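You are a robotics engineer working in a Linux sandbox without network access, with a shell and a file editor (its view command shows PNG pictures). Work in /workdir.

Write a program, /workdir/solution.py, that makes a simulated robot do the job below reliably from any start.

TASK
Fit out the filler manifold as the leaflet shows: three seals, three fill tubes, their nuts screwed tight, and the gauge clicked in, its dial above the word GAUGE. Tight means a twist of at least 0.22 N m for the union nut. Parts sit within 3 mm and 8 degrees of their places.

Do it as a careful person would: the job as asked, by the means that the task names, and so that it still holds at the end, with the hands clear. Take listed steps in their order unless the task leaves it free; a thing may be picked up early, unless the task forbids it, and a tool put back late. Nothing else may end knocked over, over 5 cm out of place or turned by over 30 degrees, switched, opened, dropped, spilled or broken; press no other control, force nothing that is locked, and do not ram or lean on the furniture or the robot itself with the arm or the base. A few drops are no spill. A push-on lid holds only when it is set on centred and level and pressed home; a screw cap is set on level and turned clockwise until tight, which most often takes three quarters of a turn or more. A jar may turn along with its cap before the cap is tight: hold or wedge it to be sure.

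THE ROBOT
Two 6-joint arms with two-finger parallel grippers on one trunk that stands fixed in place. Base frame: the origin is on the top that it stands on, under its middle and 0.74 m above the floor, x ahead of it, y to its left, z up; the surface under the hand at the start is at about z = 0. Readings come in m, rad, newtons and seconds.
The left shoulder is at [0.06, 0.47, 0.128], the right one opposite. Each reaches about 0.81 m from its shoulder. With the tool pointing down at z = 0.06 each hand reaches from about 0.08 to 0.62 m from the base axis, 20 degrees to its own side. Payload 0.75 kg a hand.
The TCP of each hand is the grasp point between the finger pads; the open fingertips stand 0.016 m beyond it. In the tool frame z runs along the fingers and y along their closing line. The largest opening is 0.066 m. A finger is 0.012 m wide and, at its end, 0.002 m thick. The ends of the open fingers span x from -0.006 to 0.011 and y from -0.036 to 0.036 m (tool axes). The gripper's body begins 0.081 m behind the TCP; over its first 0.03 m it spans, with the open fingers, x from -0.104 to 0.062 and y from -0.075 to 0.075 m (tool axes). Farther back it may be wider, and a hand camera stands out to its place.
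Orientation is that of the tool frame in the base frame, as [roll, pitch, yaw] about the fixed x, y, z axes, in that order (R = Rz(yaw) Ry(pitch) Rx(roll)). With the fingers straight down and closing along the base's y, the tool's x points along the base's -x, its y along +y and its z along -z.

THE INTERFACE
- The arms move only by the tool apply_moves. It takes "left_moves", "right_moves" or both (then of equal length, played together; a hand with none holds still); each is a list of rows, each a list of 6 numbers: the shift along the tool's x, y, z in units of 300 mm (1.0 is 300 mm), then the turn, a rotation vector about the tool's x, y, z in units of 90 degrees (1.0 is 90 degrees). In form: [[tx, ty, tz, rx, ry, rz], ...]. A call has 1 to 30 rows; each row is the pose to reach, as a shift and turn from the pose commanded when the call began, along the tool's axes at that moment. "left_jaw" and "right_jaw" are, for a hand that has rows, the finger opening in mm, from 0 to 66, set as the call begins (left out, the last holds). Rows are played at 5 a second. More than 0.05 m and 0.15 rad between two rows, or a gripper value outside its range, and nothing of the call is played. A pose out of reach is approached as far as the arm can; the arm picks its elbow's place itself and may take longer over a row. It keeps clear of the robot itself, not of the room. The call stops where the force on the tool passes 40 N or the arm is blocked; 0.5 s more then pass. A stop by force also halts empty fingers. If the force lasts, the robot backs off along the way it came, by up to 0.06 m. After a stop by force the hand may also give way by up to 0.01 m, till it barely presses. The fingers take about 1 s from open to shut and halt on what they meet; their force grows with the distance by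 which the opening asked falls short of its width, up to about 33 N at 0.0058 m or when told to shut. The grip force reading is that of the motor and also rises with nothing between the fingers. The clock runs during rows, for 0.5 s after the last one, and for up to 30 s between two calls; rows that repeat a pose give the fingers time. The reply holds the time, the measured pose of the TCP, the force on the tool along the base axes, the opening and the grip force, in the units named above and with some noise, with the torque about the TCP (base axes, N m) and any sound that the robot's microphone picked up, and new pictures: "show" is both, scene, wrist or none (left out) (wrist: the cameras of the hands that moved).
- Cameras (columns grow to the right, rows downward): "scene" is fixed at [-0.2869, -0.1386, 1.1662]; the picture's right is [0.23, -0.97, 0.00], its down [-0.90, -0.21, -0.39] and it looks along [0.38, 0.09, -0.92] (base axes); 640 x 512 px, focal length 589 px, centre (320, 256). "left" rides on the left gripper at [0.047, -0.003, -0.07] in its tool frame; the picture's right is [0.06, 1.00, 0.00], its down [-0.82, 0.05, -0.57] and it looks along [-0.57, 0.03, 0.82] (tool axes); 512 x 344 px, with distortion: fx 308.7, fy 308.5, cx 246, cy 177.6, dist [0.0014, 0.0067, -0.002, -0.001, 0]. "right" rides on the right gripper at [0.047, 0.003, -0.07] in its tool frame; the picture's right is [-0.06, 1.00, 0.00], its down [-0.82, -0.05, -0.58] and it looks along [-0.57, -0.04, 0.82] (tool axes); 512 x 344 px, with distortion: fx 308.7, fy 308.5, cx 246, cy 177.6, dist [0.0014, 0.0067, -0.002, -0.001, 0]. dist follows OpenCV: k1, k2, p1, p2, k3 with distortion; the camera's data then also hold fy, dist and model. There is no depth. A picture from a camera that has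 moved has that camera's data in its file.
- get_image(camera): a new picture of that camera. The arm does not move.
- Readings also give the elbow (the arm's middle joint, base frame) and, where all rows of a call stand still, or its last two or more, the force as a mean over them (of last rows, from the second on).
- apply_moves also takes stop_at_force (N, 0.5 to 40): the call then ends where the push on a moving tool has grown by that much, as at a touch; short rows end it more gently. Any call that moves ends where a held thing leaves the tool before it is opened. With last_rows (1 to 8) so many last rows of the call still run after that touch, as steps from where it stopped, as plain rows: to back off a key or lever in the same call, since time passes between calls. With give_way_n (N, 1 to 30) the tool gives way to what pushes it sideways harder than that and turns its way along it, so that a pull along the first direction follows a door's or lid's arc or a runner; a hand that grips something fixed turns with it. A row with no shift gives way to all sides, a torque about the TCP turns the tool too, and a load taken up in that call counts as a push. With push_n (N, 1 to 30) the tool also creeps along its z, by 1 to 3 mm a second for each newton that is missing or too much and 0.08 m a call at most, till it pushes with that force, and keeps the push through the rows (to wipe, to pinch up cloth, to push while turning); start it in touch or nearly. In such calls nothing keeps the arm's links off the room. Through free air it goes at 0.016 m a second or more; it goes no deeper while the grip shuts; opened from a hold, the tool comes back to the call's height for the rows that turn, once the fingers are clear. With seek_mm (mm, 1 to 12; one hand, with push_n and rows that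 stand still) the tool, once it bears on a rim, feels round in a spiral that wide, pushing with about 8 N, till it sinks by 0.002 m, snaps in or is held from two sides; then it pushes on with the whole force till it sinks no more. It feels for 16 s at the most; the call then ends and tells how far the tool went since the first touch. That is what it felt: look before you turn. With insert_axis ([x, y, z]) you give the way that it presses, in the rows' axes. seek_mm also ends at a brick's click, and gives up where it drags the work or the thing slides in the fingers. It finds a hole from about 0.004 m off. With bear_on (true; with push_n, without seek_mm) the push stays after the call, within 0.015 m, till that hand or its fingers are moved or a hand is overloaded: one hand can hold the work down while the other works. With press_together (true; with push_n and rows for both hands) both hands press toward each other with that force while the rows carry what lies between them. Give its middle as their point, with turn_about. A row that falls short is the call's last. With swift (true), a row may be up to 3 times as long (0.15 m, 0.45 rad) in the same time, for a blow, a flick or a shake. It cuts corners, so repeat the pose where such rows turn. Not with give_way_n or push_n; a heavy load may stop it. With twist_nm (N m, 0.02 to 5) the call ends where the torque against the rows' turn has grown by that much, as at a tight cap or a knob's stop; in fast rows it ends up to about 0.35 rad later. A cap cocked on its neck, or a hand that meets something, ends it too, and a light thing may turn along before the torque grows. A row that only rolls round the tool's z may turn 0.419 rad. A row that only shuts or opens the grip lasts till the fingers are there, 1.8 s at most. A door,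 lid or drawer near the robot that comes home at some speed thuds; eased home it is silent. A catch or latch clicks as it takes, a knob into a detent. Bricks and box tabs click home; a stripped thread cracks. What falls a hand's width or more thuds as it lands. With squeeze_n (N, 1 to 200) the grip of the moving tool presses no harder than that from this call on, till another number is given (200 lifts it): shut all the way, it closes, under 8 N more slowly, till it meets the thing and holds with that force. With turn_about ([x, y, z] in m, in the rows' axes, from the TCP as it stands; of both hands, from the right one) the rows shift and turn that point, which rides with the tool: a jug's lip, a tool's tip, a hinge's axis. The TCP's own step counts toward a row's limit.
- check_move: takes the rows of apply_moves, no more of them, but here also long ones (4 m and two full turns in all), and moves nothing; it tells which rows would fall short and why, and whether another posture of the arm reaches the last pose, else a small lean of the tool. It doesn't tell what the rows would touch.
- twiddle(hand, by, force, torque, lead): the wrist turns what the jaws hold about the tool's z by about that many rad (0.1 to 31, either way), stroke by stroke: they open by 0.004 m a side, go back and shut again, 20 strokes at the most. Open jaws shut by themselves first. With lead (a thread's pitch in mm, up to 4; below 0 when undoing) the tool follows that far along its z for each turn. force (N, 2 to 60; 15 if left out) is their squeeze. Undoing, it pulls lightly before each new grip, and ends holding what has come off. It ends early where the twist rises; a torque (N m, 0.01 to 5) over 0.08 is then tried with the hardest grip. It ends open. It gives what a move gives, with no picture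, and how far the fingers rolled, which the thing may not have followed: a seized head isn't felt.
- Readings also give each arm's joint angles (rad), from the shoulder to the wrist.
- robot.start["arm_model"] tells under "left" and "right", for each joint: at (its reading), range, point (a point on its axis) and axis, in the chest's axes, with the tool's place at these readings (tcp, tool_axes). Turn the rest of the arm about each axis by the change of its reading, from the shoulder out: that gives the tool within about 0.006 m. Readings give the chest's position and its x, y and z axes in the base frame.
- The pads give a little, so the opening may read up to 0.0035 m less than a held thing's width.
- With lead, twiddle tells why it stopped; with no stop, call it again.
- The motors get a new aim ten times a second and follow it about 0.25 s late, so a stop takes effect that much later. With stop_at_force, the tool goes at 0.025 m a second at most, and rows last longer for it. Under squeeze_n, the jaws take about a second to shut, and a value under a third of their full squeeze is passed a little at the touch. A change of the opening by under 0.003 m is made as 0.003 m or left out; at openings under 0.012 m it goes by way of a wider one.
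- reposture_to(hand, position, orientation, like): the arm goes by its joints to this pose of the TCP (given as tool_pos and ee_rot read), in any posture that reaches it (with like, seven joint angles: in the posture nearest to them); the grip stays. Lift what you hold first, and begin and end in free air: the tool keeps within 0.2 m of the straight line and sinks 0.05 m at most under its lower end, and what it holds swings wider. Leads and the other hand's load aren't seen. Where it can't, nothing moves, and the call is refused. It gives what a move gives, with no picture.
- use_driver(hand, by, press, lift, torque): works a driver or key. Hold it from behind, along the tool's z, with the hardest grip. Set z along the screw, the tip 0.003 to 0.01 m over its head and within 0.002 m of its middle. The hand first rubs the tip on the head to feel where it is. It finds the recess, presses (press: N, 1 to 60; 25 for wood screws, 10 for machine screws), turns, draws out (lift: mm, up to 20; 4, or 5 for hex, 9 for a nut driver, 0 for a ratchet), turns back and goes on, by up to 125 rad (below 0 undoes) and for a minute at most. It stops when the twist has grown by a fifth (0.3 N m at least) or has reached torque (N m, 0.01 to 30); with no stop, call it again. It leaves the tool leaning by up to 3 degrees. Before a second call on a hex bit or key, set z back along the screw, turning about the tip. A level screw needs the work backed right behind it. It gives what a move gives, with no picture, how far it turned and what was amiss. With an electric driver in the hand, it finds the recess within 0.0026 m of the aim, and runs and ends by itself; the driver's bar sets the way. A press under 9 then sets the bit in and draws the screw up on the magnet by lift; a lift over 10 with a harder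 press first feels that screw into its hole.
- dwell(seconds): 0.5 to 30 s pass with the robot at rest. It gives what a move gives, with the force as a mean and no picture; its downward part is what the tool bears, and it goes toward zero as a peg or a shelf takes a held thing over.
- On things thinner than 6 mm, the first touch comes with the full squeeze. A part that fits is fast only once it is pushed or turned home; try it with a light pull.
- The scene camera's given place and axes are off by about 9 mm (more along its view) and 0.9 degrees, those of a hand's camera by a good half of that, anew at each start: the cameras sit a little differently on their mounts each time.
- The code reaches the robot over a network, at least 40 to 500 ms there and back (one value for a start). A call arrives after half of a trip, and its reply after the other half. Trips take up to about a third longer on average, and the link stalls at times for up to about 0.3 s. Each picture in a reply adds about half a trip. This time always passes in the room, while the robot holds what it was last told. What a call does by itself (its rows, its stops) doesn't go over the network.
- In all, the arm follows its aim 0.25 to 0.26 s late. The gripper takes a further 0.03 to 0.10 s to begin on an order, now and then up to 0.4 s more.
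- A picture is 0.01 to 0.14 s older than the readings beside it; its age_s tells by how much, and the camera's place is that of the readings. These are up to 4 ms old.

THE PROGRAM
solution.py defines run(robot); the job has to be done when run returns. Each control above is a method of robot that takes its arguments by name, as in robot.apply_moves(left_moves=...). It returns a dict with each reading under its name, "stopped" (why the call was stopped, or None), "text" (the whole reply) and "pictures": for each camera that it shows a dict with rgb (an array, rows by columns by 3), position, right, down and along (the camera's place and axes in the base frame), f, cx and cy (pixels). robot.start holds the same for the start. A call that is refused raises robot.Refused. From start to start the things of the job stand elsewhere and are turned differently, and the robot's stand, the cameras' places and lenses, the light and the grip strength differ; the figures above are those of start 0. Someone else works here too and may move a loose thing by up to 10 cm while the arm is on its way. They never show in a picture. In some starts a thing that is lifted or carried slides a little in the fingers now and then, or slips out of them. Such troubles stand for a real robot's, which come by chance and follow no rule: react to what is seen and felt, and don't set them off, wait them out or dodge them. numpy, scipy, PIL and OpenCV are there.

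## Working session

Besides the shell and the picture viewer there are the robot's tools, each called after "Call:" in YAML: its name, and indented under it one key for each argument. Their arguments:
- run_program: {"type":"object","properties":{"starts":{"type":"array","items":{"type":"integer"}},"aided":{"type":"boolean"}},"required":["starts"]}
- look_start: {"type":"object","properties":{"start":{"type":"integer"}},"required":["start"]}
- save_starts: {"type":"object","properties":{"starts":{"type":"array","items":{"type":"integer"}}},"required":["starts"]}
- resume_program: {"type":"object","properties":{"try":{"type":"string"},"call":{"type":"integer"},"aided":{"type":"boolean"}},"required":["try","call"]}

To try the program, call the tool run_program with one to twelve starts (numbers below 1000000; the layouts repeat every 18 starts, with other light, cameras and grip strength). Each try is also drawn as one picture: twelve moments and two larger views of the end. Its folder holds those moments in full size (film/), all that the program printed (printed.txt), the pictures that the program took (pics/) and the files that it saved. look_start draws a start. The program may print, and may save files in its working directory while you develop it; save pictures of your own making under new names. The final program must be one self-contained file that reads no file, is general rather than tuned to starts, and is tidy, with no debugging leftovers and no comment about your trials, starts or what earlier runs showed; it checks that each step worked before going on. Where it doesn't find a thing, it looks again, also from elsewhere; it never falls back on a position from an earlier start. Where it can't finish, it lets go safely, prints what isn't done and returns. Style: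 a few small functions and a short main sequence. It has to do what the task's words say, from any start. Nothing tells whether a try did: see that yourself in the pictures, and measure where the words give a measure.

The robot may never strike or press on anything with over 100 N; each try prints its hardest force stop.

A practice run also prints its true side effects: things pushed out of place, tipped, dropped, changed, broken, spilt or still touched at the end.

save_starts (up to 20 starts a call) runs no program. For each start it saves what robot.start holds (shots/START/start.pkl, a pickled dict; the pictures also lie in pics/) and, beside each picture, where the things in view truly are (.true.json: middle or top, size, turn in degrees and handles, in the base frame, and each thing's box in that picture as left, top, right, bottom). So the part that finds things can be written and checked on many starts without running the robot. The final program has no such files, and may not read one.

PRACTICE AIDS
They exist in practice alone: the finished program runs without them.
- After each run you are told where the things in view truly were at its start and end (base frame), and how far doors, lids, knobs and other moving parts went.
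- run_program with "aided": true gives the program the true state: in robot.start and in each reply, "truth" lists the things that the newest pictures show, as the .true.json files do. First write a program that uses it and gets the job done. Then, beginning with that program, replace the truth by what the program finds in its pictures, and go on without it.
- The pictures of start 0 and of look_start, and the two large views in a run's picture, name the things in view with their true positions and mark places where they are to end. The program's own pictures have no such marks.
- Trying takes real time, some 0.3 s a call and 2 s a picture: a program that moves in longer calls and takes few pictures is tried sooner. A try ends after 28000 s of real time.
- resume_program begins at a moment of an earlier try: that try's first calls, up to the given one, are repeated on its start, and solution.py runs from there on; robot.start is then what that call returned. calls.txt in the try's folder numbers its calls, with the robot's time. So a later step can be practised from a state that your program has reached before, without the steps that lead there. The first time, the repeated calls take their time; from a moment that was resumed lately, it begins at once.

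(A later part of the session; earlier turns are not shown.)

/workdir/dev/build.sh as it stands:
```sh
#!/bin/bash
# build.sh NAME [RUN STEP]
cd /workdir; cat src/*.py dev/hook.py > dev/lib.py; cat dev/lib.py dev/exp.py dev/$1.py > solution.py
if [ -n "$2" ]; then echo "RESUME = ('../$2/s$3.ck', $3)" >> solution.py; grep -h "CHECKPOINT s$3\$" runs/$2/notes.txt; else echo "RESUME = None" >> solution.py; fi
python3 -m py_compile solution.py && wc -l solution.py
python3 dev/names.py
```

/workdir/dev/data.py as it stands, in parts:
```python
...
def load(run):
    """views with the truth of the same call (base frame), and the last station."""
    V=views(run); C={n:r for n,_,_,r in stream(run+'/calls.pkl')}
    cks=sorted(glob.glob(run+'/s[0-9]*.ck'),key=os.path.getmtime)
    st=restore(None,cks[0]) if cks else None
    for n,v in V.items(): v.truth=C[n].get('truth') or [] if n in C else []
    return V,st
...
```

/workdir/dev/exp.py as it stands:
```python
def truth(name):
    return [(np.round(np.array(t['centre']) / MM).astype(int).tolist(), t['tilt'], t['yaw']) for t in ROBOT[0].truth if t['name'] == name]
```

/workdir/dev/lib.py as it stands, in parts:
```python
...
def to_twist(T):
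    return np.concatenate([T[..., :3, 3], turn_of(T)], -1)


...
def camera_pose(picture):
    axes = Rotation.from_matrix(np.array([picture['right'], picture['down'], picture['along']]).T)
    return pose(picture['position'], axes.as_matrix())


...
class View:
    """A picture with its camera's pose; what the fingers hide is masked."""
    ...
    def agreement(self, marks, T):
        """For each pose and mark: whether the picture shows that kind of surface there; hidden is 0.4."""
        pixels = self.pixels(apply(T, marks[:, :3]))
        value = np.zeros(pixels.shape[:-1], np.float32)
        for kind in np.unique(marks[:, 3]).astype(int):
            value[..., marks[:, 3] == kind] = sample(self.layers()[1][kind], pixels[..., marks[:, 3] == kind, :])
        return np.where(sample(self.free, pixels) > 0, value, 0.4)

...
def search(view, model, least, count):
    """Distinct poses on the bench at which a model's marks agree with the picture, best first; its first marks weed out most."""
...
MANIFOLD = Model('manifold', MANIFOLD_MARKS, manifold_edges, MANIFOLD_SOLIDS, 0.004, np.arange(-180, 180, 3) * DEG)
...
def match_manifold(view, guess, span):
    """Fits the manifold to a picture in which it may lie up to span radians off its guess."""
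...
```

View /workdir/v/m.png

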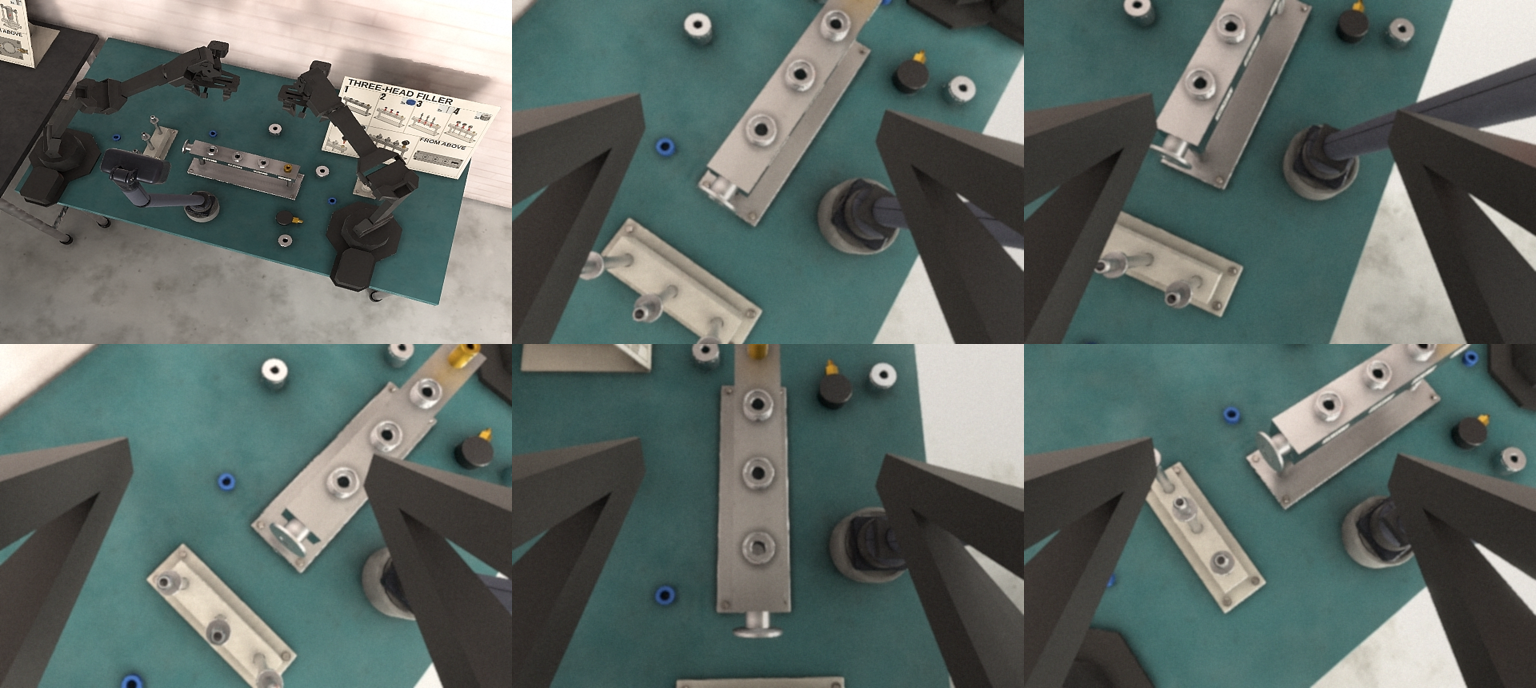

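```bash
cd /workdir; cat src/c_vision.py; cat dev/show.py
```

```text
# ---------------------------------------------------------------- pictures and models

# Channels in which edges are sought (ANY: a step of any colour, either way), and kinds of surface for a model's marks.
RED, GREY, BLUISH, YELLOWISH, BACKDROP, ANY = range(6)
TABLE, LIGHT, DARK, BLUE, BRASS, PALE, PLAIN = range(7)

FINGER_OUTLINE = MM * np.array([(15.3, 17.8, -20), (8.7, 0, 15.9), (-1.5, -0.15, 15.3), (-14.6, 3.55, -20.15)])
SCATTER = np.pad(RANDOM.normal(size=(2500, 6)), ((1, 0), (0, 1)))


def camera_pose(picture):
    axes = Rotation.from_matrix(np.array([picture['right'], picture['down'], picture['along']]).T)
    return pose(picture['position'], axes.as_matrix())


def finger_outlines(eye, width):
    """The part of a hand picture that each finger hides, as corners in the camera's frame."""
    c, a, b, d = FINGER_OUTLINE + Y * width / 2
    outline = np.array([b, a, c, c + 0.2 * Y, 2 * d - b + 0.2 * Y, 2 * d - b])
    return [apply(inv(eye), outline * [1, side, 1]) for side in (1, -1)]


def ramp(value, low, high):
    return np.clip((value - low) / (high - low), 0, 1)


def sample(image, pixels):
    shape, flat = pixels.shape[:-1], pixels.reshape(-1, 2).astype(np.float32)
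    padded = np.pad(flat, ((0, -len(flat) % 256 + 256), (0, 0))).reshape(-1, 256, 2)
    values = cv2.remap(image, padded, None, cv2.INTER_LINEAR, borderMode=cv2.BORDER_CONSTANT)
    return values.reshape((-1,) + image.shape[2:])[:len(flat)].reshape(shape + image.shape[2:])


class View:
    """A picture with its camera's pose; what the fingers hide is masked."""

    def __init__(self, picture, camera, hidden=()):
        self.picture, self.camera, self.hidden = picture, camera, list(hidden)
        free = np.pad(np.ones(np.array(picture['rgb'].shape[:2]) - 4, np.uint8), 2)
        for outline in hidden:
            corners = outline[:, :2] / outline[:, 2:] * picture['f'] + [picture['cx'], picture['cy']]
            cv2.fillPoly(free, [np.int32(corners.clip(-30000, 30000))], 0)
        self.free = cv2.erode(free, np.ones((5, 5)))

    @functools.lru_cache(8)
    def layers(self):
        """The channels in which edges are sought, and how likely each kind of surface is."""
        r, g, b = np.moveaxis(cv2.GaussianBlur(self.picture['rgb'].astype(np.float32), (0, 0), 0.6), -1, 0)
        grey, teal = (r + g + b) / 3, (g + b) / 2 - r
        blue = ramp((b - g) / (grey + 12), 0.15, 0.28) * ramp((b - g) / np.maximum(b - r, 5), 0.33, 0.48)
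        brass, tint = ramp((r - b) / (grey + 12), 0.3, 0.55), teal / (grey + 12) * (1 - blue)
        bench = (tint > 0.15) & (grey > 40)
        typical, level = (np.median(tint[bench]), np.percentile(grey[bench], 60)) if bench.sum() > 2000 else (0.33, 75)
        table, shade = ramp(tint, 0.35 * float(typical), 0.75 * float(typical)), grey / float(level)
        plain = 1 - np.maximum.reduce([table, blue, brass])
        dark = np.maximum(plain * ramp(shade, 1.25, 0.95), ramp(shade, 0.65, 0.45))
        return ([r, grey, b - g, r - b, np.maximum(2 * teal, grey - 0.8 * float(level)), np.dstack([r, g, b])],
                [table * ramp(shade, 0.35, 0.55), plain * ramp(shade, 1.15, 1.5), dark, blue, brass, plain * ramp(shade, 0.8, 1.15),
                 np.maximum(plain, dark)])

    def without(self, solids):
        """The same view with known solids masked too."""
        outlines = []
        for frame, size in solids:
            corners = grid(*[np.linspace(-1, 1, 7)] * 3) * (size[:3] + [size[3], size[3], 0])
            corners = apply(inv(self.camera) @ frame, corners)
            corners = corners[corners[:, 2] > 0.02]
            if len(corners):
                outlines.append(corners[cv2.convexHull(np.float32(corners[:, :2] / corners[:, 2:]), returnPoints=False)[:, 0]])
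        return View(self.picture, self.camera, self.hidden + outlines)

    def pixels(self, points):
        local = (points - self.camera[:3, 3]) @ self.camera[:3, :3]
        x, y = np.moveaxis(np.clip(local[..., :2] / np.maximum(local[..., 2:], 1e-4), -2, 2), -1, 0)
        k1, k2, p1, p2, k3 = self.picture.get('dist', np.zeros(5))
        r2 = x * x + y * y
        gain = 1 + r2 * (k1 + r2 * (k2 + r2 * k3))
        u, v = x * gain + 2 * p1 * x * y + p2 * (r2 + 2 * x * x), y * gain + p1 * (r2 + 2 * y * y) + 2 * p2 * x * y
        f = self.picture['f']
        return np.stack([f * u + self.picture['cx'], self.picture.get('fy', f) * v + self.picture['cy']], -1)

    def eye_in(self, T):
        return (inv(T) @ self.camera)[:3, 3]

    def shows(self, points):
        return sample(self.free, self.pixels(points)) > 0

    def agreement(self, marks, T):
        """For each pose and mark: whether the picture shows that kind of surface there; hidden is 0.4."""
        pixels = self.pixels(apply(T, marks[:, :3]))
        value = np.zeros(pixels.shape[:-1], np.float32)
        for kind in np.unique(marks[:, 3]).astype(int):
            value[..., marks[:, 3] == kind] = sample(self.layers()[1][kind], pixels[..., marks[:, 3] == kind, :])
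        return np.where(sample(self.free, pixels) > 0, value, 0.4)

    def edge_pixels(self, edges, T):
        points = apply(T, edges[:, :3])
        pixels = self.pixels(points)
        along = self.pixels(points + 1e-4 * edges[:, 3:6] @ T[:3, :3].T) - pixels
        along /= norm(along)[:, None] + 1e-12
        return pixels, np.c_[along[:, 1], -along[:, 0]]

    def seek_edges(self, edges, T, reach):
        """For each edge point: the nearest strong step across it, its normal, and whether it is in view and found."""
        pixels, normals = self.edge_pixels(edges, T)
        steps = np.arange(-reach - 1, reach + 1.01, 0.5)
        slope = np.zeros((len(edges), len(steps) - 2), np.float32)
        for channel in np.unique(edges[:, 6]).astype(int):
            rows = edges[:, 6] == channel
            across, along = pixels[rows, None] + steps[:, None] * normals[rows, None], normals[rows, None, ::-1] * [1, -1]
            profile = sum(sample(self.layers()[0][channel], across + k * along) for k in (-1, 0, 1)) / 3
            rise = profile[:, 2:] - profile[:, :-2]
            slope[rows] = np.abs(rise).max(-1) if channel == ANY else rise
        steps = steps[1:-1]
        peaks = np.where((slope[:, 1:-1] >= slope[:, 2:]) & (slope[:, 1:-1] > slope[:, :-2]), slope[:, 1:-1], 0)
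        i, k = np.arange(len(edges)), np.argmax(peaks * np.exp(-0.5 * (steps[1:-1] / reach) ** 2), axis=1)
        a, b, c = slope[i, k], slope[i, k + 1], slope[i, k + 2]
        offset = steps[k + 1] + np.clip(0.25 * (a - c) / np.minimum(a - 2 * b + c, -1e-3), -0.5, 0.5)
        found = pixels + offset[:, None] * normals
        shown = sample(self.free, pixels) > 0
        return found, normals, shown, shown & (peaks[i, k] > 4) & (sample(self.free, found) > 0)


def line_edge(a, b, channel, count):
    """Edge points (place, direction, channel) from a to b in mm; the channel is higher on their left."""
    a, b = np.array(a) * MM, np.array(b) * MM
    share = (np.arange(count)[:, None] + 0.7) / (count + 0.4)
    return np.c_[a + share * (b - a), np.tile((b - a) / norm(b - a), (count, 1)), np.full(count, channel)]


def outline_edge(corners, channel, counts):
    ends = zip(corners, np.roll(corners, -1, 0), itertools.cycle(counts))
    return np.vstack([line_edge(a, b, channel, count) for a, b, count in ends])


def level_outline(xs, ys, z, channel, counts):
    return outline_edge([(xs[0], ys[0], z), (xs[1], ys[0], z), (xs[1], ys[1], z), (xs[0], ys[1], z)], channel, counts)


def circle(centre, radius, count):
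    angle = (np.arange(count) + 0.5) * 2 * np.pi / count
    return (np.array(centre) + radius * np.c_[np.cos(angle), np.sin(angle), 0 * angle]) * MM


def ring_edge(centre, radius, channel, count, hole=False):
    along = np.cross(Z, circle((0, 0, 0), 1 / MM, count))
    return np.c_[circle(centre, radius, count), -along if hole else along, np.full(count, channel)]


def silhouette(points, eye, channel, count, dark=False):
    """Edge points round the outline that a convex body shows to the eye."""
    facing = Rotation.align_vectors([Z], [points.mean(0) - eye])[0].apply(points - eye)
    hull = cv2.convexHull(np.float32(facing[:, :2] / facing[:, 2:]), clockwise=not dark, returnPoints=False)[:, 0]
    sides = points[np.roll(hull, -1)] - points[hull]
    lengths = norm(facing[np.roll(hull, -1), :2] - facing[hull, :2])
    spots = np.interp((np.arange(count) + 0.5) / count * lengths.sum(), np.r_[0, np.cumsum(lengths)], np.arange(len(hull) + 1))
    side = spots.astype(int)
    return np.c_[points[hull[side]] + (spots - side)[:, None] * sides[side], sides[side] / norm(sides[side])[:, None], np.full(count, channel)]


def lathe(*rings):
    """Points on a round body from (radius, height) pairs in mm."""
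    return np.vstack([circle((0, 0, z), radius, 48) for radius, z in rings])


def near_side(edges, eye):
    return edges[((eye - edges[:, :3]) * edges[:, :3])[:, :2].sum(1) > 0]


def marks(kind, points):
    points = np.reshape(points, (-1, 3))
    return np.c_[points, np.full(len(points), kind)]


def fit_edges(sights, T, spread, reaches=(6, 4, 2.5), pivot=np.eye(4), wide=False):
    """Refines a pose on (view, edge model) pairs; spread is how unsure its six parts are, at a pivot on the model.

    With wide, it begins from the best of many trial poses. A seventh unknown takes up how far bright things bloom.
    Returns the pose, the share of the edge points in view that it explains, and its covariance.
    """
    def moved(x):
        return T @ pivot @ from_twist(x[..., :6] * spread) @ inv(pivot)

    def residuals(x):
        return np.concatenate([((view.pixels(apply(moved(x), edges[:, :3])) - found) * normals).sum(-1)
                               + 0.3 * x[..., 6:] * (edges[:, 6] != ANY) for view, edges, found, normals in matches], -1)

    x, spread = np.zeros(7), np.array(spread, float)
    for scale in (1.5, 0.4) if wide else ():
        trials = x + scale * SCATTER
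        support = sum(edge_support(view, model(view.eye_in(moved(x))), moved(x), moved(trials)) for view, model in sights)
        x = trials[np.argmax(support * (1 - 0.008 * norm(trials) ** 2))]
    for reach in reaches:
        matches, in_view, now = [], 0, moved(x)
        for view, model in sights:
            edges = model(view.eye_in(now))
            found, normals, shown, good = view.seek_edges(edges, now, reach)
            matches.append((view, edges[good], found[good], normals[good]))
            in_view += shown.sum()
        for _ in range(4):
            trials = residuals(x + 1e-3 * np.eye(8, 7, -1))
            error, slopes = trials[0], (trials[1:] - trials[0]) / 1e-3
            weights = 1 / (error ** 2 + (reach / 5) ** 2)
            information = (slopes * weights) @ slopes.T + np.eye(7)
            x = x - np.linalg.solve(information, (slopes * weights) @ error + x)
    share = np.sum(np.abs(residuals(x)) < 0.9) / max(in_view, 12)
    return moved(x), share, inv(information)[:6, :6] * np.outer(spread, spread)


def edge_support(view, edges, T, trials):
    """How much edge the picture shows along the model's edges at each trial pose near T."""
    normals, total = view.edge_pixels(edges, T)[1], 0
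    for channel in np.unique(edges[:, 6]).astype(int):
        image = np.log(np.maximum(view.layers()[0][RED if channel == ANY else channel], 0) + 20)
        image = cv2.GaussianBlur(image, (0, 0), 2)
        slopes = np.dstack([cv2.Sobel(image, -1, 1, 0), cv2.Sobel(image, -1, 0, 1)]) * view.free[..., None] / 8
        rows = edges[:, 6] == channel
        steps = (sample(slopes, view.pixels(apply(trials, edges[rows, :3]))) * normals[rows]).sum(-1)
        total += np.clip(np.abs(steps) if channel == ANY else steps, 0, 0.04).sum(-1)
    return total


def search(view, model, least, count):
    """Distinct poses on the bench at which a model's marks agree with the picture, best first; its first marks weed out most."""
    anchor = apply(model.rest, model.marks[:1, :3])[0]
    spots = grid(np.arange(-0.25, 0.7, model.step), np.arange(-0.75, 0.7, model.step), [anchor[2]])
    spots = spots[sample(view.layers()[1][int(model.marks[0, 3])] * view.free, view.pixels(spots)) > 0.6]
    turns = flat_pose(0, 0, np.array(model.yaws, float)) @ pose(-anchor) @ model.rest
    poses = (pose(spots[::len(spots) * len(turns) // 600000 + 1])[:, None] @ turns).reshape(-1, 4, 4)
    for used, keep in ((5, 8000), (12, 2000), (len(model.marks), 2000)):
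        scores = view.agreement(model.marks[:used], poses).mean(-1)
        best = np.argsort(-scores)[:keep]
        poses, scores = poses[best], scores[best]
    poses, found = poses[scores > least], []
    while len(poses) and len(found) < count:
        found.append(poses[0])
        poses = poses[norm(poses[:, :3, 3] - poses[0, :3, 3]) > 0.02]
    return found


import sys; sys.path.insert(0,'dev')
from lib import *
from mont import mont
def overlay(view, sets, scale=1, text='', crop=None):
    im=cv2.resize(view.picture['rgb'][:,:,::-1],None,fx=scale,fy=scale,interpolation=cv2.INTER_CUBIC)
    for P,col in sets:
        for u in (view.pixels(P) if P.shape[-1]==3 else P):
            if np.all(np.abs(u)<3000): cv2.circle(im,tuple(np.round(((u+.5)*scale-.5)*16).astype(int)),14,col,-1,cv2.LINE_AA,4)
    if crop is not None:
        c,h=crop; u=np.int32(view.pixels(np.array(c))*scale); h=int(h*scale); im=np.pad(im,((h,h),(h,h),(0,0))); u=np.clip(u,0,np.array(im.shape[1::-1])-2*h); im=im[u[1]:u[1]+2*h,u[0]:u[0]+2*h]
    im=im[::-1,::-1].copy(); cv2.putText(im,str(text),(5,15),0,0.5,(0,255,255),1); return im
def stream(f):
    out=[]
    with open(f,'rb') as h:
        while True:
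            try: out.append(pickle.load(h))
            except EOFError: return out
def views(run):
    V={}
    for n,name,pic,q,w,eye,err,cam in stream(run+'/views.pkl'):
        v=View(pic,cam,finger_outlines(eye,w)); v.name,v.q,v.w,v.eye,v.err,v.n=name,q,w,eye,err,n; V[n]=v
    return V
R_,G_,B_,Y_=(0,0,255),(0,255,0),(255,100,0),(0,255,255)
```

```bash
cd /workdir; cat src/d_models.py
```

```text
# ---------------------------------------------------------------- the station and its parts

# Marks and edges are what pictures show of a thing. Step and yaws are how it is sought, and spread is how unsure that
# leaves it, in the base's axes. Rest is its pose as it lies at the origin.
Model = collections.namedtuple('Model', 'name marks edges solids step yaws spread rest',
                               defaults=[(4 * MM, 4 * MM, 1.2 * MM, 1e-4, 1e-4, 1e-4), np.eye(4)])
FULL_TURN = np.arange(-180, 180, 5) * DEG
HALF_TURN = np.arange(-90, 90, 3) * DEG

PORTS = MM * np.array([(0, 75, 150), (0, 0, 150), (0, -75, 150)])
SOCKET = MM * np.array([0, -145, 160])

MANIFOLD_SOLIDS = [
    box((-50, 50), (-189.6, 149.6), (0, 7.4)), box((-25, 25), (-175, 135), (105.7, 137.5)),
    rod((0, -160, 0), (0, -160, 110), 10), rod((0, 120, 0), (0, 120, 110), 10),
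    rod((0, 135, 123), (0, 152, 123), 13), rod((0, 152, 123), (0, 158, 123), 26), rod((0, -145, 137), (0, -145, 160), 10.8),
    *[rod((0, y, 137), (0, y, 150), 15) for y in (75, 0, -75)]]
MANIFOLD_MARKS = np.vstack([
    marks(BRASS, MM * np.array([0, -152, 160])), marks(LIGHT, MM * grid([0], [38, -110, -38, 110], [137.5])),
    marks(DARK, PORTS - 0.003 * Z), marks(BRASS, circle((0, -145, 160), 7.5, 4)),
    marks(LIGHT, MM * grid([-17, 17], [-165, -110, -38, 38, 110], [137.5]))])
MANIFOLD_EDGES = np.vstack([
    level_outline((-25.1, 25.1), (-175, 135), 137.5, RED, (8, 40)),
    level_outline((-49.9, 49.9), (-189.6, 149.6), 7.4, RED, (10, 30)),
    ring_edge((0, -145, 160.1), 10.8, YELLOWISH, 24)])
MANIFOLD_HOLES = np.vstack([ring_edge((0, -145, 159.2), 4.8, YELLOWISH, 12, hole=True),
                            *[ring_edge((0, y, 147.3), 6.8, GREY, 12, hole=True) for y in (75, 0, -75)]])
MANIFOLD_FRONT = np.vstack([
    line_edge((-25.1, -175, 105.7), (-25.1, 135, 105.7), RED, 30),
    *[outline_edge([(-25.1, y + w, 115.3), (-25.1, y - w, 115.3), (-25.1, y - w, 126.8), (-25.1, y + w, 126.8)], RED, (4, 2))
      for y, w in ((75, 20.1), (0, 20.1), (-75, 20.1), (-145, 18.1))]])

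WALL = box((390, 900), (-1500, 1500), (0, 1200))
# The bench top, and the room round the robot's mast and feet that it keeps its hands out of.
ROBOT_SOLIDS = [
    box((-2000, 2000), (-2000, 2000), (-100, 0)), rod((0, 0, 0), (0, 0, 55), 53), rod((0, 0, 0), (-8, 0, 100), 40),
    rod((0, 0, 60), (-200, 0, 610), 40),
    *[solid for y in (470, -470) for solid in (rod((60, y, 0), (60, y, 26), 128), rod((60, y, 0), (60, y, 92), 120),
                                               rod((60, y, 0), (60, y, 170), 70), box((-160, 60), (y - 85, y + 85), (0, 90)))]]


def manifold_edges(eye):
    front = MANIFOLD_FRONT if (-0.025 - eye[0]) > 0.25 * norm(eye - PORTS[1]) else MANIFOLD_FRONT[:0]
    edges = np.vstack([MANIFOLD_EDGES, front])
    near_lip = (edges[:, 6] == YELLOWISH) & (((edges[:, :3] - SOCKET) * (eye - SOCKET))[:, :2].sum(1) > 0)
    return np.vstack([edges[in_sight(eye, edges[:, :3], MANIFOLD_SOLIDS) & ~near_lip], MANIFOLD_HOLES])


MANIFOLD = Model('manifold', MANIFOLD_MARKS, manifold_edges, MANIFOLD_SOLIDS, 0.004, np.arange(-180, 180, 3) * DEG)


def finger_edges(width):
    sides = []
    for side in (1, -1):
        corners = (FINGER_OUTLINE + Y * width / 2)[::-side] * [1, side, 1] / MM
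        sides += [line_edge(a, b, BACKDROP, count) for a, b, count in zip(corners, corners[1:], (14, 5, 14))]
    return np.vstack(sides)


def visible(edges, solids):
    return lambda eye: edges[in_sight(eye, edges[:, :3], solids)]


RACK_SOLIDS = [box((-110, 110), (-35, 35), (0, 4.6)), box((-88, 88), (-18, 18), (0, 50.3))]
RACK_HOLES = MM * grid([-65, 0, 65], [0], [5.5])
RACK = Model('tube rack', np.vstack([
    marks(LIGHT, MM * grid([32, -32], [0], [50])), marks(LIGHT, MM * grid([-80, 80], [-10, 10], [50])),
    marks(LIGHT, MM * grid([-75, 0, 75], [-29, 29], [4])), marks(LIGHT, MM * grid([-103, 103], [0], [4])),
    marks(TABLE, MM * grid([-90, -30, 30, 90], [-47, 47], [0])), marks(TABLE, MM * grid([-121, 121], [-20, 20], [0]))]),
    visible(np.vstack([level_outline((-110.2, 110.2), (-35.2, 35.2), 4.6, RED, (20, 8)),
                       level_outline((-88, 88), (-18, 18), 50.3, RED, (20, 6))]), RACK_SOLIDS), RACK_SOLIDS, 0.005, HALF_TURN)

STAND_SOLIDS = [box((-35, 35), (-35, 35), (0, 5)), rod((0, 0, 0), (0, 0, 30.5), 16)]
STAND = Model('gauge stand', np.vstack([
    marks(DARK, MM * np.array([0, 0, 29])), marks(LIGHT, circle((0, 0, 30), 11, 6)),
    marks(PALE, level_outline((-30, 30), (-30, 30), 5, RED, [4])[:, :3]), marks(TABLE, circle((0, 0, 0), 50, 8))]),
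    visible(np.vstack([level_outline((-34.5, 34.5), (-34.5, 34.5), 4.7, RED, [8]), ring_edge((0, 0, 30.6), 5.3, GREY, 8, hole=True)]),
            STAND_SOLIDS), STAND_SOLIDS, 0.002, HALF_TURN[:30:2])

# The leaflet's frame is on its lower edge; it leans back toward +x.
LEAFLET_FACE = pose(axes=rot(29 * DEG * Y))
LEAFLET = Model('leaflet', np.vstack([
    marks(LIGHT, MM * np.array([6, 0, 10])), marks(TABLE, MM * grid([-14], [0, 70, -70], [0])),
    marks(LIGHT, MM * grid([6], [70, -70, 140, -140, 200, -200], [10])), marks(TABLE, MM * grid([-14], [140, -140, 200, -200], [0])),
    marks(LIGHT, apply(LEAFLET_FACE, MM * grid([0], [-200, -100, 0, 100, 200], [60, 140]))),
    marks(TABLE, MM * grid([0, 15], [-228, 228], [0]))]),
    lambda eye: outline_edge([(14, 210, 25), (0, 210, 0), (0, -210, 0), (14, -210, 25)], RED, (4, 30, 4, 0)),
    [box((0, 195), (-215, 215), (0, 6)), *placed(LEAFLET_FACE, [box((-2, 30), (-215, 215), (0, 305))]),
     box((100, 195), (-215, 215), (0, 170))], 0.008, HALF_TURN[12:-12])


def seal_edges(eye):
    outline = silhouette(lathe((11, 0.6), (12, 1.8), (12, 9.5), (11.3, 10)), eye, BLUISH, 40)
    return np.vstack([outline, near_side(ring_edge((0, 0, 10), 6.8, BLUISH, 20, hole=True), eye)])


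def seal_top_edges(eye):
    """Without the foot, which a port mirrors."""
    edges = seal_edges(eye)
    return edges[edges[:, 2] > 5 * MM]


SEAL = Model('seal', np.vstack([marks(BLUE, circle((0, 0, 10), 9.5, 8)), marks(BLUE, circle((0, 0, 5), 9.5, 4))]),
             seal_edges, [rod((0, 0, 0), (0, 0, 10), 12)], 0.002, [0])

NUT = Model('nut', np.vstack([marks(PALE, circle((0, 0, 24), 13, 4)), marks(DARK, circle((0, 0, 24), 2, 3)),
                              marks(PALE, circle((0, 0, 24), 16, 6)), marks(TABLE, circle((0, 0, 12), 36, 8))]),
            lambda eye: np.vstack([ring_edge((0, 0, 24), 19.4, RED, 32), near_side(ring_edge((0, 0, 24), 7, RED, 20, hole=True), eye)]),
            [rod((0, 0, 0), (0, 0, 24), 20)], 0.002, [0])

# A tube's frame is at its lower end.
TUBE_SOLIDS = [rod((0, 0, 0), (0, 0, 165), 6), rod((0, 0, 136), (0, 0, 139), 12)]
TUBE_TOP = np.vstack([ring_edge((0, 0, 165), 3.95, GREY, 16, hole=True), ring_edge((0, 0, 165), 5.15, GREY, 20)])


def tube_edges(eye):
    """The flat ring at the top; it is the surest thing to see of a standing tube."""
    return TUBE_TOP


def whole_tube_edges(eye):
    side = 6.2 * np.cross(Z, eye) / np.hypot(*eye[:2])
    low = np.vstack([near_side(ring_edge((0, 0, 0.5), 5.9, ANY, 32), eye),
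                     *[line_edge(way * side + 3 * Z, way * side + 70 * Z, ANY, 12) for way in (1, -1)]])
    hidden = distance(eye + (low[:, :3] - eye) * ((eye[2] - 0.1375) / (eye[2] - low[:, 2:3])), TUBE_SOLIDS[1:]) < 0.7 * MM
    return np.vstack([TUBE_TOP, low[~hidden]])


TUBE = Model('tube', None, tube_edges, TUBE_SOLIDS, 0.003, None, (3 * MM, 3 * MM, 0.4 * MM, 1e-4, 1e-4, 1e-4))

# The gauge's frame is under the middle of its case as it lies on its dial, with the stem toward +x.
ALONG_STEM = pose(12 * MM * Z, rot(Y * np.pi / 2))
GAUGE_SOLIDS = [rod((0, 0, 0), (0, 0, 24), 25), rod((24, 0, 12), (39, 0, 12), 8.5), rod((39, 0, 12), (54, 0, 12), 4)]
GAUGE_BODIES = [(lathe((24.6, -0.8), (24.9, -0.5), (24.9, 5.1), (24.6, 23), (23.6, 24)), BACKDROP, 48),
                (apply(ALONG_STEM, np.vstack([circle((0, 0, z), 9.8, 6) for z in (23, 39.7)])[:, [1, 0, 2]]), YELLOWISH, 30),
                (apply(ALONG_STEM, lathe((3.9, 39), (3.9, 52.2), (2.5, 54.2))), YELLOWISH, 24)]


def gauge_edges(eye):
    """The outlines of case, hexagon, plug and dial, and the line between the dark case and its bright bezel."""
    bezel = near_side(ring_edge((0, 0, 5.1), 24.7, GREY, 48, hole=True), eye)
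    found = [bezel[in_sight(eye, bezel[:, :3], GAUGE_SOLIDS) & (np.hypot(*eye[:2]) > abs(eye[2]))]]
    if eye[2] < -0.25 * norm(eye):
        found += [ring_edge((0, 0, -0.8), 21.6, GREY, 36, hole=True), ring_edge((0, 0, -0.8), 2.2, GREY, 8)]
    for i, (points, channel, count) in enumerate(GAUGE_BODIES):
        edges = silhouette(points, eye, channel, count, dark=i == 0)
        behind = edges[:, :3] + 0.012 * (edges[:, :3] - eye) / norm(edges[:, :3] - eye)[:, None]
        edges[(edges[:, 2] < 5.5 * MM) & (i == 0), 6] = ANY
        found.append(edges[in_sight(eye, behind, GAUGE_SOLIDS[:i] + GAUGE_SOLIDS[i + 1:])])
    return np.vstack(found)


GAUGE = Model('gauge', np.vstack([
    marks(BRASS, MM * np.array([(44, 0, 13), (36, 0, 16)])), marks(PLAIN, circle((0, 0, 24), 19, 8)),
    marks(BRASS, MM * np.array([(33, 5, 16), (33, -5, 16), (41, 0, 13), (47, 0, 13), (51, 0, 12)])),
    marks(TABLE, MM * np.array([(48, 14, 12), (48, -14, 12), (-42, 0, 12)]))]),
    gauge_edges, GAUGE_SOLIDS, 0.002, FULL_TURN, (4 * MM, 4 * MM, 2 * MM, 0.05, 0.05, 0.12))


def lying(model, axes, height, yaws, edges, *groups):
    """A model as it lies in another way: turned, with its middle at a height in mm, and with marks round that middle."""
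    rest = pose(height * MM * Z, axes) @ inv(model.solids[0][0])
    found = np.vstack(groups)
    return model._replace(marks=np.c_[apply(inv(rest), found[:, :3]), found[:, 3]], edges=edges, yaws=yaws, rest=rest,
                          spread=(4 * MM, 4 * MM, 1.2 * MM, 0.01, 0.01, 0.08 if len(yaws) > 1 else 1e-4))


def nut_mouth_edges(eye):
    return np.vstack([ring_edge((0, 0, 0), 19.6, RED, 32, hole=True), ring_edge((0, 0, 0), 16.2, GREY, 32)])


def nut_side_edges(eye):
    outline = silhouette(lathe((19.2, 0), (20, 2), (20, 19), (19.4, 24)), eye, RED, 40)
    slant = (eye[2] - 0.012) / norm(eye)
    end = ring_edge((0, 0, 24), 7, ANY, 20) if slant > 0 else ring_edge((0, 0, 0), 16.2, ANY, 20)
    return np.vstack([outline, end]) if abs(slant) > 0.3 else outline


def seal_side_edges(eye):
    return silhouette(lathe((11.3, 0), (12, 0.6), (12, 9.5), (11.3, 10)), eye, BLUISH, 40)


def tube_side_edges(eye):
    pieces = [(lathe((5, 0), (6, 5), (6, 136)), 44), (lathe((12, 136), (12, 139)), 36), (lathe((6, 139), (6, 164), (5.2, 165)), 20)]
    edges = np.vstack([silhouette(points, eye, ANY, count) for points, count in pieces])
    behind = edges[:, :3] + 0.03 * (edges[:, :3] - eye) / norm(edges[:, :3] - eye)[:, None]
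    return edges[in_sight(eye, behind, [(frame, size - [0, 0, 0, 0.7 * MM]) for frame, size in TUBE_SOLIDS])]


# The ways in which each kind of part may lie on the bench; one that has fallen may have come to rest in any of them.
LIES = {
    'seal': [SEAL, lying(SEAL, rot(90 * DEG * Y), 12, HALF_TURN[::4], seal_side_edges,
                         marks(BLUE, MM * grid([0, 3, -3], [0], [23])), marks(BLUE, MM * grid([3, -3], [9, -9], [16])))],
    'nut': [NUT, lying(NUT, rot(np.pi * Y), 12, [0], nut_mouth_edges, marks(PALE, circle((0, 0, 24), 18, 3)),
                       marks(TABLE, circle((0, 0, 12), 36, 7)), marks(PALE, circle((0, 0, 24), 18, 8)), marks(PLAIN, circle((0, 0, 22), 8, 4))),
            lying(NUT, rot(90 * DEG * Y), 20, HALF_TURN[::3], nut_side_edges, marks(PALE, MM * grid([0, 8, -8], [0], [34])),
                  marks(TABLE, MM * grid([0], [28, -28], [20])), marks(TABLE, MM * grid([27, -27], [0], [20])),
                  marks(PALE, MM * grid([0, 8, -8], [11, -11], [34])))],
    'tube': [lying(TUBE, rot(87.4 * DEG * Y), 9.6, FULL_TURN, tube_side_edges,
                         marks(PALE, MM * np.array([(55, 0, 14), (0, 0, 12), (-65, 0, 9)])), marks(TABLE, MM * grid([0], [15, -15], [10])),
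                         marks(PALE, MM * np.array([(75, 0, 15), (30, 0, 13), (-30, 0, 11), (55, 9, 14), (55, -9, 14)])),
                         marks(TABLE, MM * grid([-60, 30, 75], [16, -16], [10])), marks(TABLE, MM * grid([-93, 93], [0], [10])))],
    'gauge': [GAUGE, lying(GAUGE, rot(np.pi * X), 12, FULL_TURN, gauge_edges, GAUGE.marks[:2], marks(LIGHT, circle((0, 0, 23), 15, 8)), GAUGE.marks[10:]),
              *[lying(GAUGE, rot(23 * DEG * Y) @ rot(way * 90 * DEG * X), 25, FULL_TURN, gauge_edges,
                      marks(BRASS, MM * np.array([(41, 0, 9), (31, 0, 16), (47, 0, 6), (30, 5, 14), (30, -5, 14)])),
                      marks(PLAIN, MM * grid([-17, 0, 15], [-7, 7], [36])), marks(TABLE, MM * grid([-10, 45], [-24, 24], [12])))
                for way in (1, -1)]]}


def lie_of(model, T):
    """The model that suits the way in which a part is turned."""
    return min([model, *LIES[model.name]], key=lambda lie: abs(lie.rest[2, 2] - T[2, 2]))


def middle(model, T):
    return (T @ model.solids[0][0])[..., :3, 3]


def fit_part(views, model, T, spread, reaches=(6, 4, 2.5), wide=True):
    """Like fit_edges, with the spread in the base's axes about the part's middle."""
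    return fit_edges([(view, model.edges) for view in views], T, spread, reaches, inv(T) @ pose(middle(model, T)), wide)[:2]


class Part:
    """A part that lies loose (seat None), or stands in a seat; how a doubtful one lies has yet to be examined."""

    def __init__(self, model, T, seat=None, doubtful=False):
        self.model, self.pose, self.seat, self.doubtful = model, T, seat, doubtful
        self.fitted, self.turned = False, 0

    def solids(self):
        return placed(self.pose, self.model.solids)

    def middle(self):
        return middle(self.model, self.pose)
```

```bash
cd /workdir; dev/build.sh full >/dev/null; cat > dev/b2.py <<'E'
import sys; sys.path.insert(0,'dev')
from show import *
import json,glob,time
for s in range(54):
    st=pickle.load(open(f'shots/{s}/start.pkl','rb')); pic=st['pictures']['scene']
    tr=json.load(open(glob.glob(f'shots/{s}/**/*scene.true.json',recursive=True)[0]))
    if s==0: print(str(tr)[:600])
    t=time.process_time()
    v=View(pic,camera_pose(pic))
    g=search(v,MANIFOLD,0.5,3)
    out=[]
    for T in g:
        T2,share,_=match_manifold(v,T,0.009)
        out.append((np.round(to_twist(T)[[0,1,5]]*[1e3,1e3,57.3]).astype(int).tolist(), round(float(v.agreement(MANIFOLD.marks,T[None]).mean()),2), round(float(share),2)))
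    print(s,s%18,out,round(time.process_time()-t,1))
E
python3 dev/b2.py
```

```text
{'time_s': 0.0, 'things': [{'name': 'tube seal', 'centre': [0.374, -0.033, 0.005], 'size': [0.024, 0.024, 0.01], 'yaw': 160.0, 'tilt': 0, 'foot_top_z': [0.0, 0.01], 'box': [318, 179, 329, 191]}, {'name': 'fill tube', 'centre': [0.135, 0.26, 0.089], 'size': [0.024, 0.024, 0.165], 'yaw': -90.0, 'tilt': 0, 'foot_top_z': [0.006, 0.171], 'box': [143, 214, 157, 229]}, {'name': 'tube seal', 'centre': [0.085, -0.097, 0.005], 'size': [0.024, 0.024, 0.01], 'yaw': 148.0, 'tilt': 0, 'foot_top_z': [0.0, 0.01], 'box': [317, 303, 329, 316]}, {'name': 'fill tube', 'centre': [0.2, 0.26, 0.089], 'size': [0.024,
0 0 [([202, 26, 0], 1.0, 0.99), ([170, 23, 12], 0.84, 0.99), ([325, -197, -123], 0.78, 0.29)] 0.2
1 1 [([186, -14, 0], 0.79, 0.88), ([546, -365, -12], 0.74, 0.31), ([522, -362, -3], 0.71, 0.24)] 0.2
2 2 [([202, -14, 0], 0.96, 0.96), ([174, -13, 12], 0.76, 0.96), ([554, -364, -9], 0.74, 0.27)] 0.2
3 3 [([198, -66, 0], 0.99, 0.98), ([174, -69, 12], 0.72, 0.98), ([325, -275, -117], 0.68, 0.29)] 0.2
4 4 [([222, 18, 0], 0.96, 0.97), ([568, -287, -24], 0.74, 0.19), ([560, -307, -24], 0.74, 0.25)] 0.2
5 5 [([146, -46, 0], 0.94, 0.99), ([314, -612, 141], 0.66, 0.26), ([114, -49, 12], 0.65, 0.99)] 0.2
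6 6 [([210, -2, 0], 1.0, 0.99), ([476, -445, 156], 0.77, 0.26), ([178, -1, 12], 0.74, 0.99)] 0.2
7 7 [([206, -6, 0], 0.98, 0.93), ([230, -8, -9], 0.64, 0.93), ([178, -9, 12], 0.64, 0.93)] 0.2
8 8 [([222, -14, 0], 0.91, 0.92), ([603, -243, -27], 0.7, 0.19), ([681, -417, -105], 0.69, 0.19)] 0.2
9 9 [([357, -191, -45], 0.65, 0.19), ([515, -427, -72], 0.65, 0.2), ([497, -557, -123], 0.63, 0.21)] 0.2
10 10 [([238, -6, 0], 0.99, 0.94), ([206, -9, 12], 0.71, 0.34), ([262, -8, -9], 0.71, 0.94)] 0.2
11 11 [([170, -30, 0], 0.97, 0.97), ([142, -33, 12], 0.73, 0.97), ([365, -209, -147], 0.65, 0.21)] 0.2
12 12 [([202, -14, 0], 0.88, 0.95), ([580, -237, -42], 0.74, 0.19), ([542, -334, -30], 0.74, 0.24)] 0.2
13 13 [([202, 38, 0], 0.89, 0.94), ([595, -143, -27], 0.72, 0.2), ([557, -213, -18], 0.72, 0.28)] 0.2
14 14 [([198, -22, 0], 1.0, 0.99), ([318, -234, -120], 0.84, 0.29), ([328, -216, -111], 0.77, 0.31)] 0.2
15 15 [([210, -6, 0], 0.94, 0.98), ([336, -192, -111], 0.79, 0.27), ([337, -215, -117], 0.79, 0.22)] 0.2
16 16 [([234, 18, 0], 0.95, 0.98), ([203, 13, 15], 0.83, 0.17), ([187, 29, 15], 0.77, 0.28)] 0.2
17 17 [([214, -2, 0], 0.93, 0.98), ([532, -118, -81], 0.73, 0.17), ([386, -294, -177], 0.7, 0.35)] 0.2
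18 0 [([206, -6, -3], 0.98, 0.93), ([640, -468, -69], 0.73, 0.24), ([612, -466, -99], 0.72, 0.28)] 0.2
19 1 [([566, -369, -12], 0.73, 0.28), ([206, -18, 0], 0.71, 0.95), ([583, -295, -27], 0.71, 0.24)] 0.2
20 2 [([218, 2, 0], 0.73, 0.96), ([592, -372, -21], 0.73, 0.23), ([552, -354, -81], 0.72, 0.27)] 0.2
21 3 [([206, -54, 0], 0.99, 0.99), ([650, -242, -60], 0.76, 0.17), ([616, -205, -42], 0.73, 0.21)] 0.2
22 4 [([206, -6, 0], 0.94, 0.98), ([501, -493, -123], 0.74, 0.23), ([621, -487, -57], 0.73, 0.22)] 0.2
23 5 [([142, -38, -3], 0.88, 0.98), ([489, -379, -33], 0.72, 0.25), ([458, -445, -12], 0.71, 0.32)] 0.2
24 6 [([202, -10, 0], 1.0, 0.98), ([565, -273, -18], 0.75, 0.22), ([182, -16, 9], 0.74, 0.99)] 0.2
25 7 [([218, -22, 0], 0.93, 0.9), ([146, -38, 30], 0.86, 0.22), ([337, -208, -114], 0.8, 0.25)] 0.2
26 8 [([210, -14, 0], 0.67, 0.83), ([186, -13, 12], 0.55, 0.83), ([313, -261, -135], 0.51, 0.19)] 0.2
27 9 [([283, -255, 33], 0.73, 0.23), ([439, -183, -27], 0.73, 0.2), ([273, -275, 36], 0.7, 0.2)] 0.2
28 10 [([218, -10, 0], 1.0, 0.94), ([330, -234, -120], 0.79, 0.21), ([681, -489, -105], 0.72, 0.27)] 0.2
29 11 [([218, 14, -3], 0.95, 0.91), ([381, -231, -126], 0.73, 0.2), ([238, 4, -9], 0.69, 0.91)] 0.2
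30 12 [([214, -2, 0], 0.87, 0.94), ([557, -597, -147], 0.66, 0.23), ([609, -539, -117], 0.66, 0.2)] 0.2
31 13 [([214, 54, 0], 1.0, 0.98), ([186, 51, 12], 0.79, 0.98), ([598, -246, -30], 0.78, 0.28)] 0.2
32 14 [([214, -14, 0], 1.0, 0.96), ([186, -17, 12], 0.74, 0.96), ([295, -277, -144], 0.72, 0.27)] 0.2
33 15 [([292, -432, -111], 0.51, 0.19)] 0.1
34 16 [([226, 46, 0], 0.95, 0.96), ([176, 32, 21], 0.82, 0.25), ([130, 16, 39], 0.81, 0.18)] 0.2
35 17 [([202, -10, 0], 0.98, 0.99), ([167, -15, 15], 0.81, 0.99), ([416, -361, 42], 0.76, 0.21)] 0.2
36 0 [([214, 6, 0], 1.0, 0.95), ([344, -188, -111], 0.82, 0.26), ([182, 7, 12], 0.77, 0.96)] 0.2
37 1 [([545, -489, -123], 0.75, 0.23), ([569, -390, -84], 0.72, 0.22), ([604, -464, -159], 0.72, 0.18)] 0.2
38 2 [([230, -2, 0], 0.97, 0.96), ([202, -5, 12], 0.72, 0.96), ([176, -12, 21], 0.72, 0.24)] 0.2
39 3 [([206, -46, 0], 0.99, 0.99), ([456, -365, 156], 0.76, 0.25), ([370, -329, -174], 0.73, 0.32)] 0.2
40 4 [([206, -18, 0], 0.91, 0.96), ([178, -21, 12], 0.74, 0.96), ([156, -28, 21], 0.61, 0.17)] 0.2
41 5 [([170, -62, 0], 0.9, 0.97), ([305, -268, -114], 0.78, 0.28), ([315, -242, -102], 0.74, 0.22)] 0.2
42 6 [([210, 10, 0], 1.0, 0.99), ([649, -329, -63], 0.72, 0.22), ([624, -205, -42], 0.71, 0.16)] 0.2
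43 7 [([198, -2, 0], 1.0, 0.97), ([174, -4, 9], 0.78, 0.97), ([669, -604, -114], 0.7, 0.29)] 0.2
44 8 [([230, -22, 0], 0.95, 0.9), ([349, -92, -66], 0.86, 0.19), ([157, -31, 27], 0.86, 0.23)] 0.2
45 9 [([58, 58, 0], 0.78, 0.55), ([267, -195, 33], 0.72, 0.17), ([270, -222, 30], 0.67, 0.23)] 0.2
46 10 [([218, -18, 0], 0.94, 0.9), ([149, -31, 27], 0.8, 0.23), ([345, -177, -105], 0.79, 0.21)] 0.2
47 11 [([190, 6, 0], 1.0, 0.86), ([394, -208, -141], 0.68, 0.2), ([324, -188, -111], 0.65, 0.21)] 0.2
48 12 [([194, 10, 0], 0.88, 0.96), ([-218, -532, 9], 0.86, 0.11), ([-162, -532, -9], 0.86, 0.13)] 0.2
49 13 [([206, 50, 0], 0.89, 0.92), ([341, -133, -105], 0.75, 0.25), ([337, -156, -114], 0.72, 0.23)] 0.2
50 14 [([190, -6, 0], 0.95, 0.88), ([318, -222, -120], 0.83, 0.32), ([281, -241, -135], 0.83, 0.26)] 0.2
51 15 [([182, 18, 0], 1.0, 0.99), ([512, -304, -21], 0.75, 0.25), ([597, -384, -66], 0.74, 0.22)] 0.2
52 16 [([214, 74, -3], 0.86, 0.98), ([580, -220, -21], 0.76, 0.24), ([595, -363, -27], 0.73, 0.25)] 0.2
53 17 [([186, 10, 0], 0.86, 0.97), ([315, -90, -78], 0.81, 0.15), ([309, -195, -117], 0.75, 0.25)] 0.2
```

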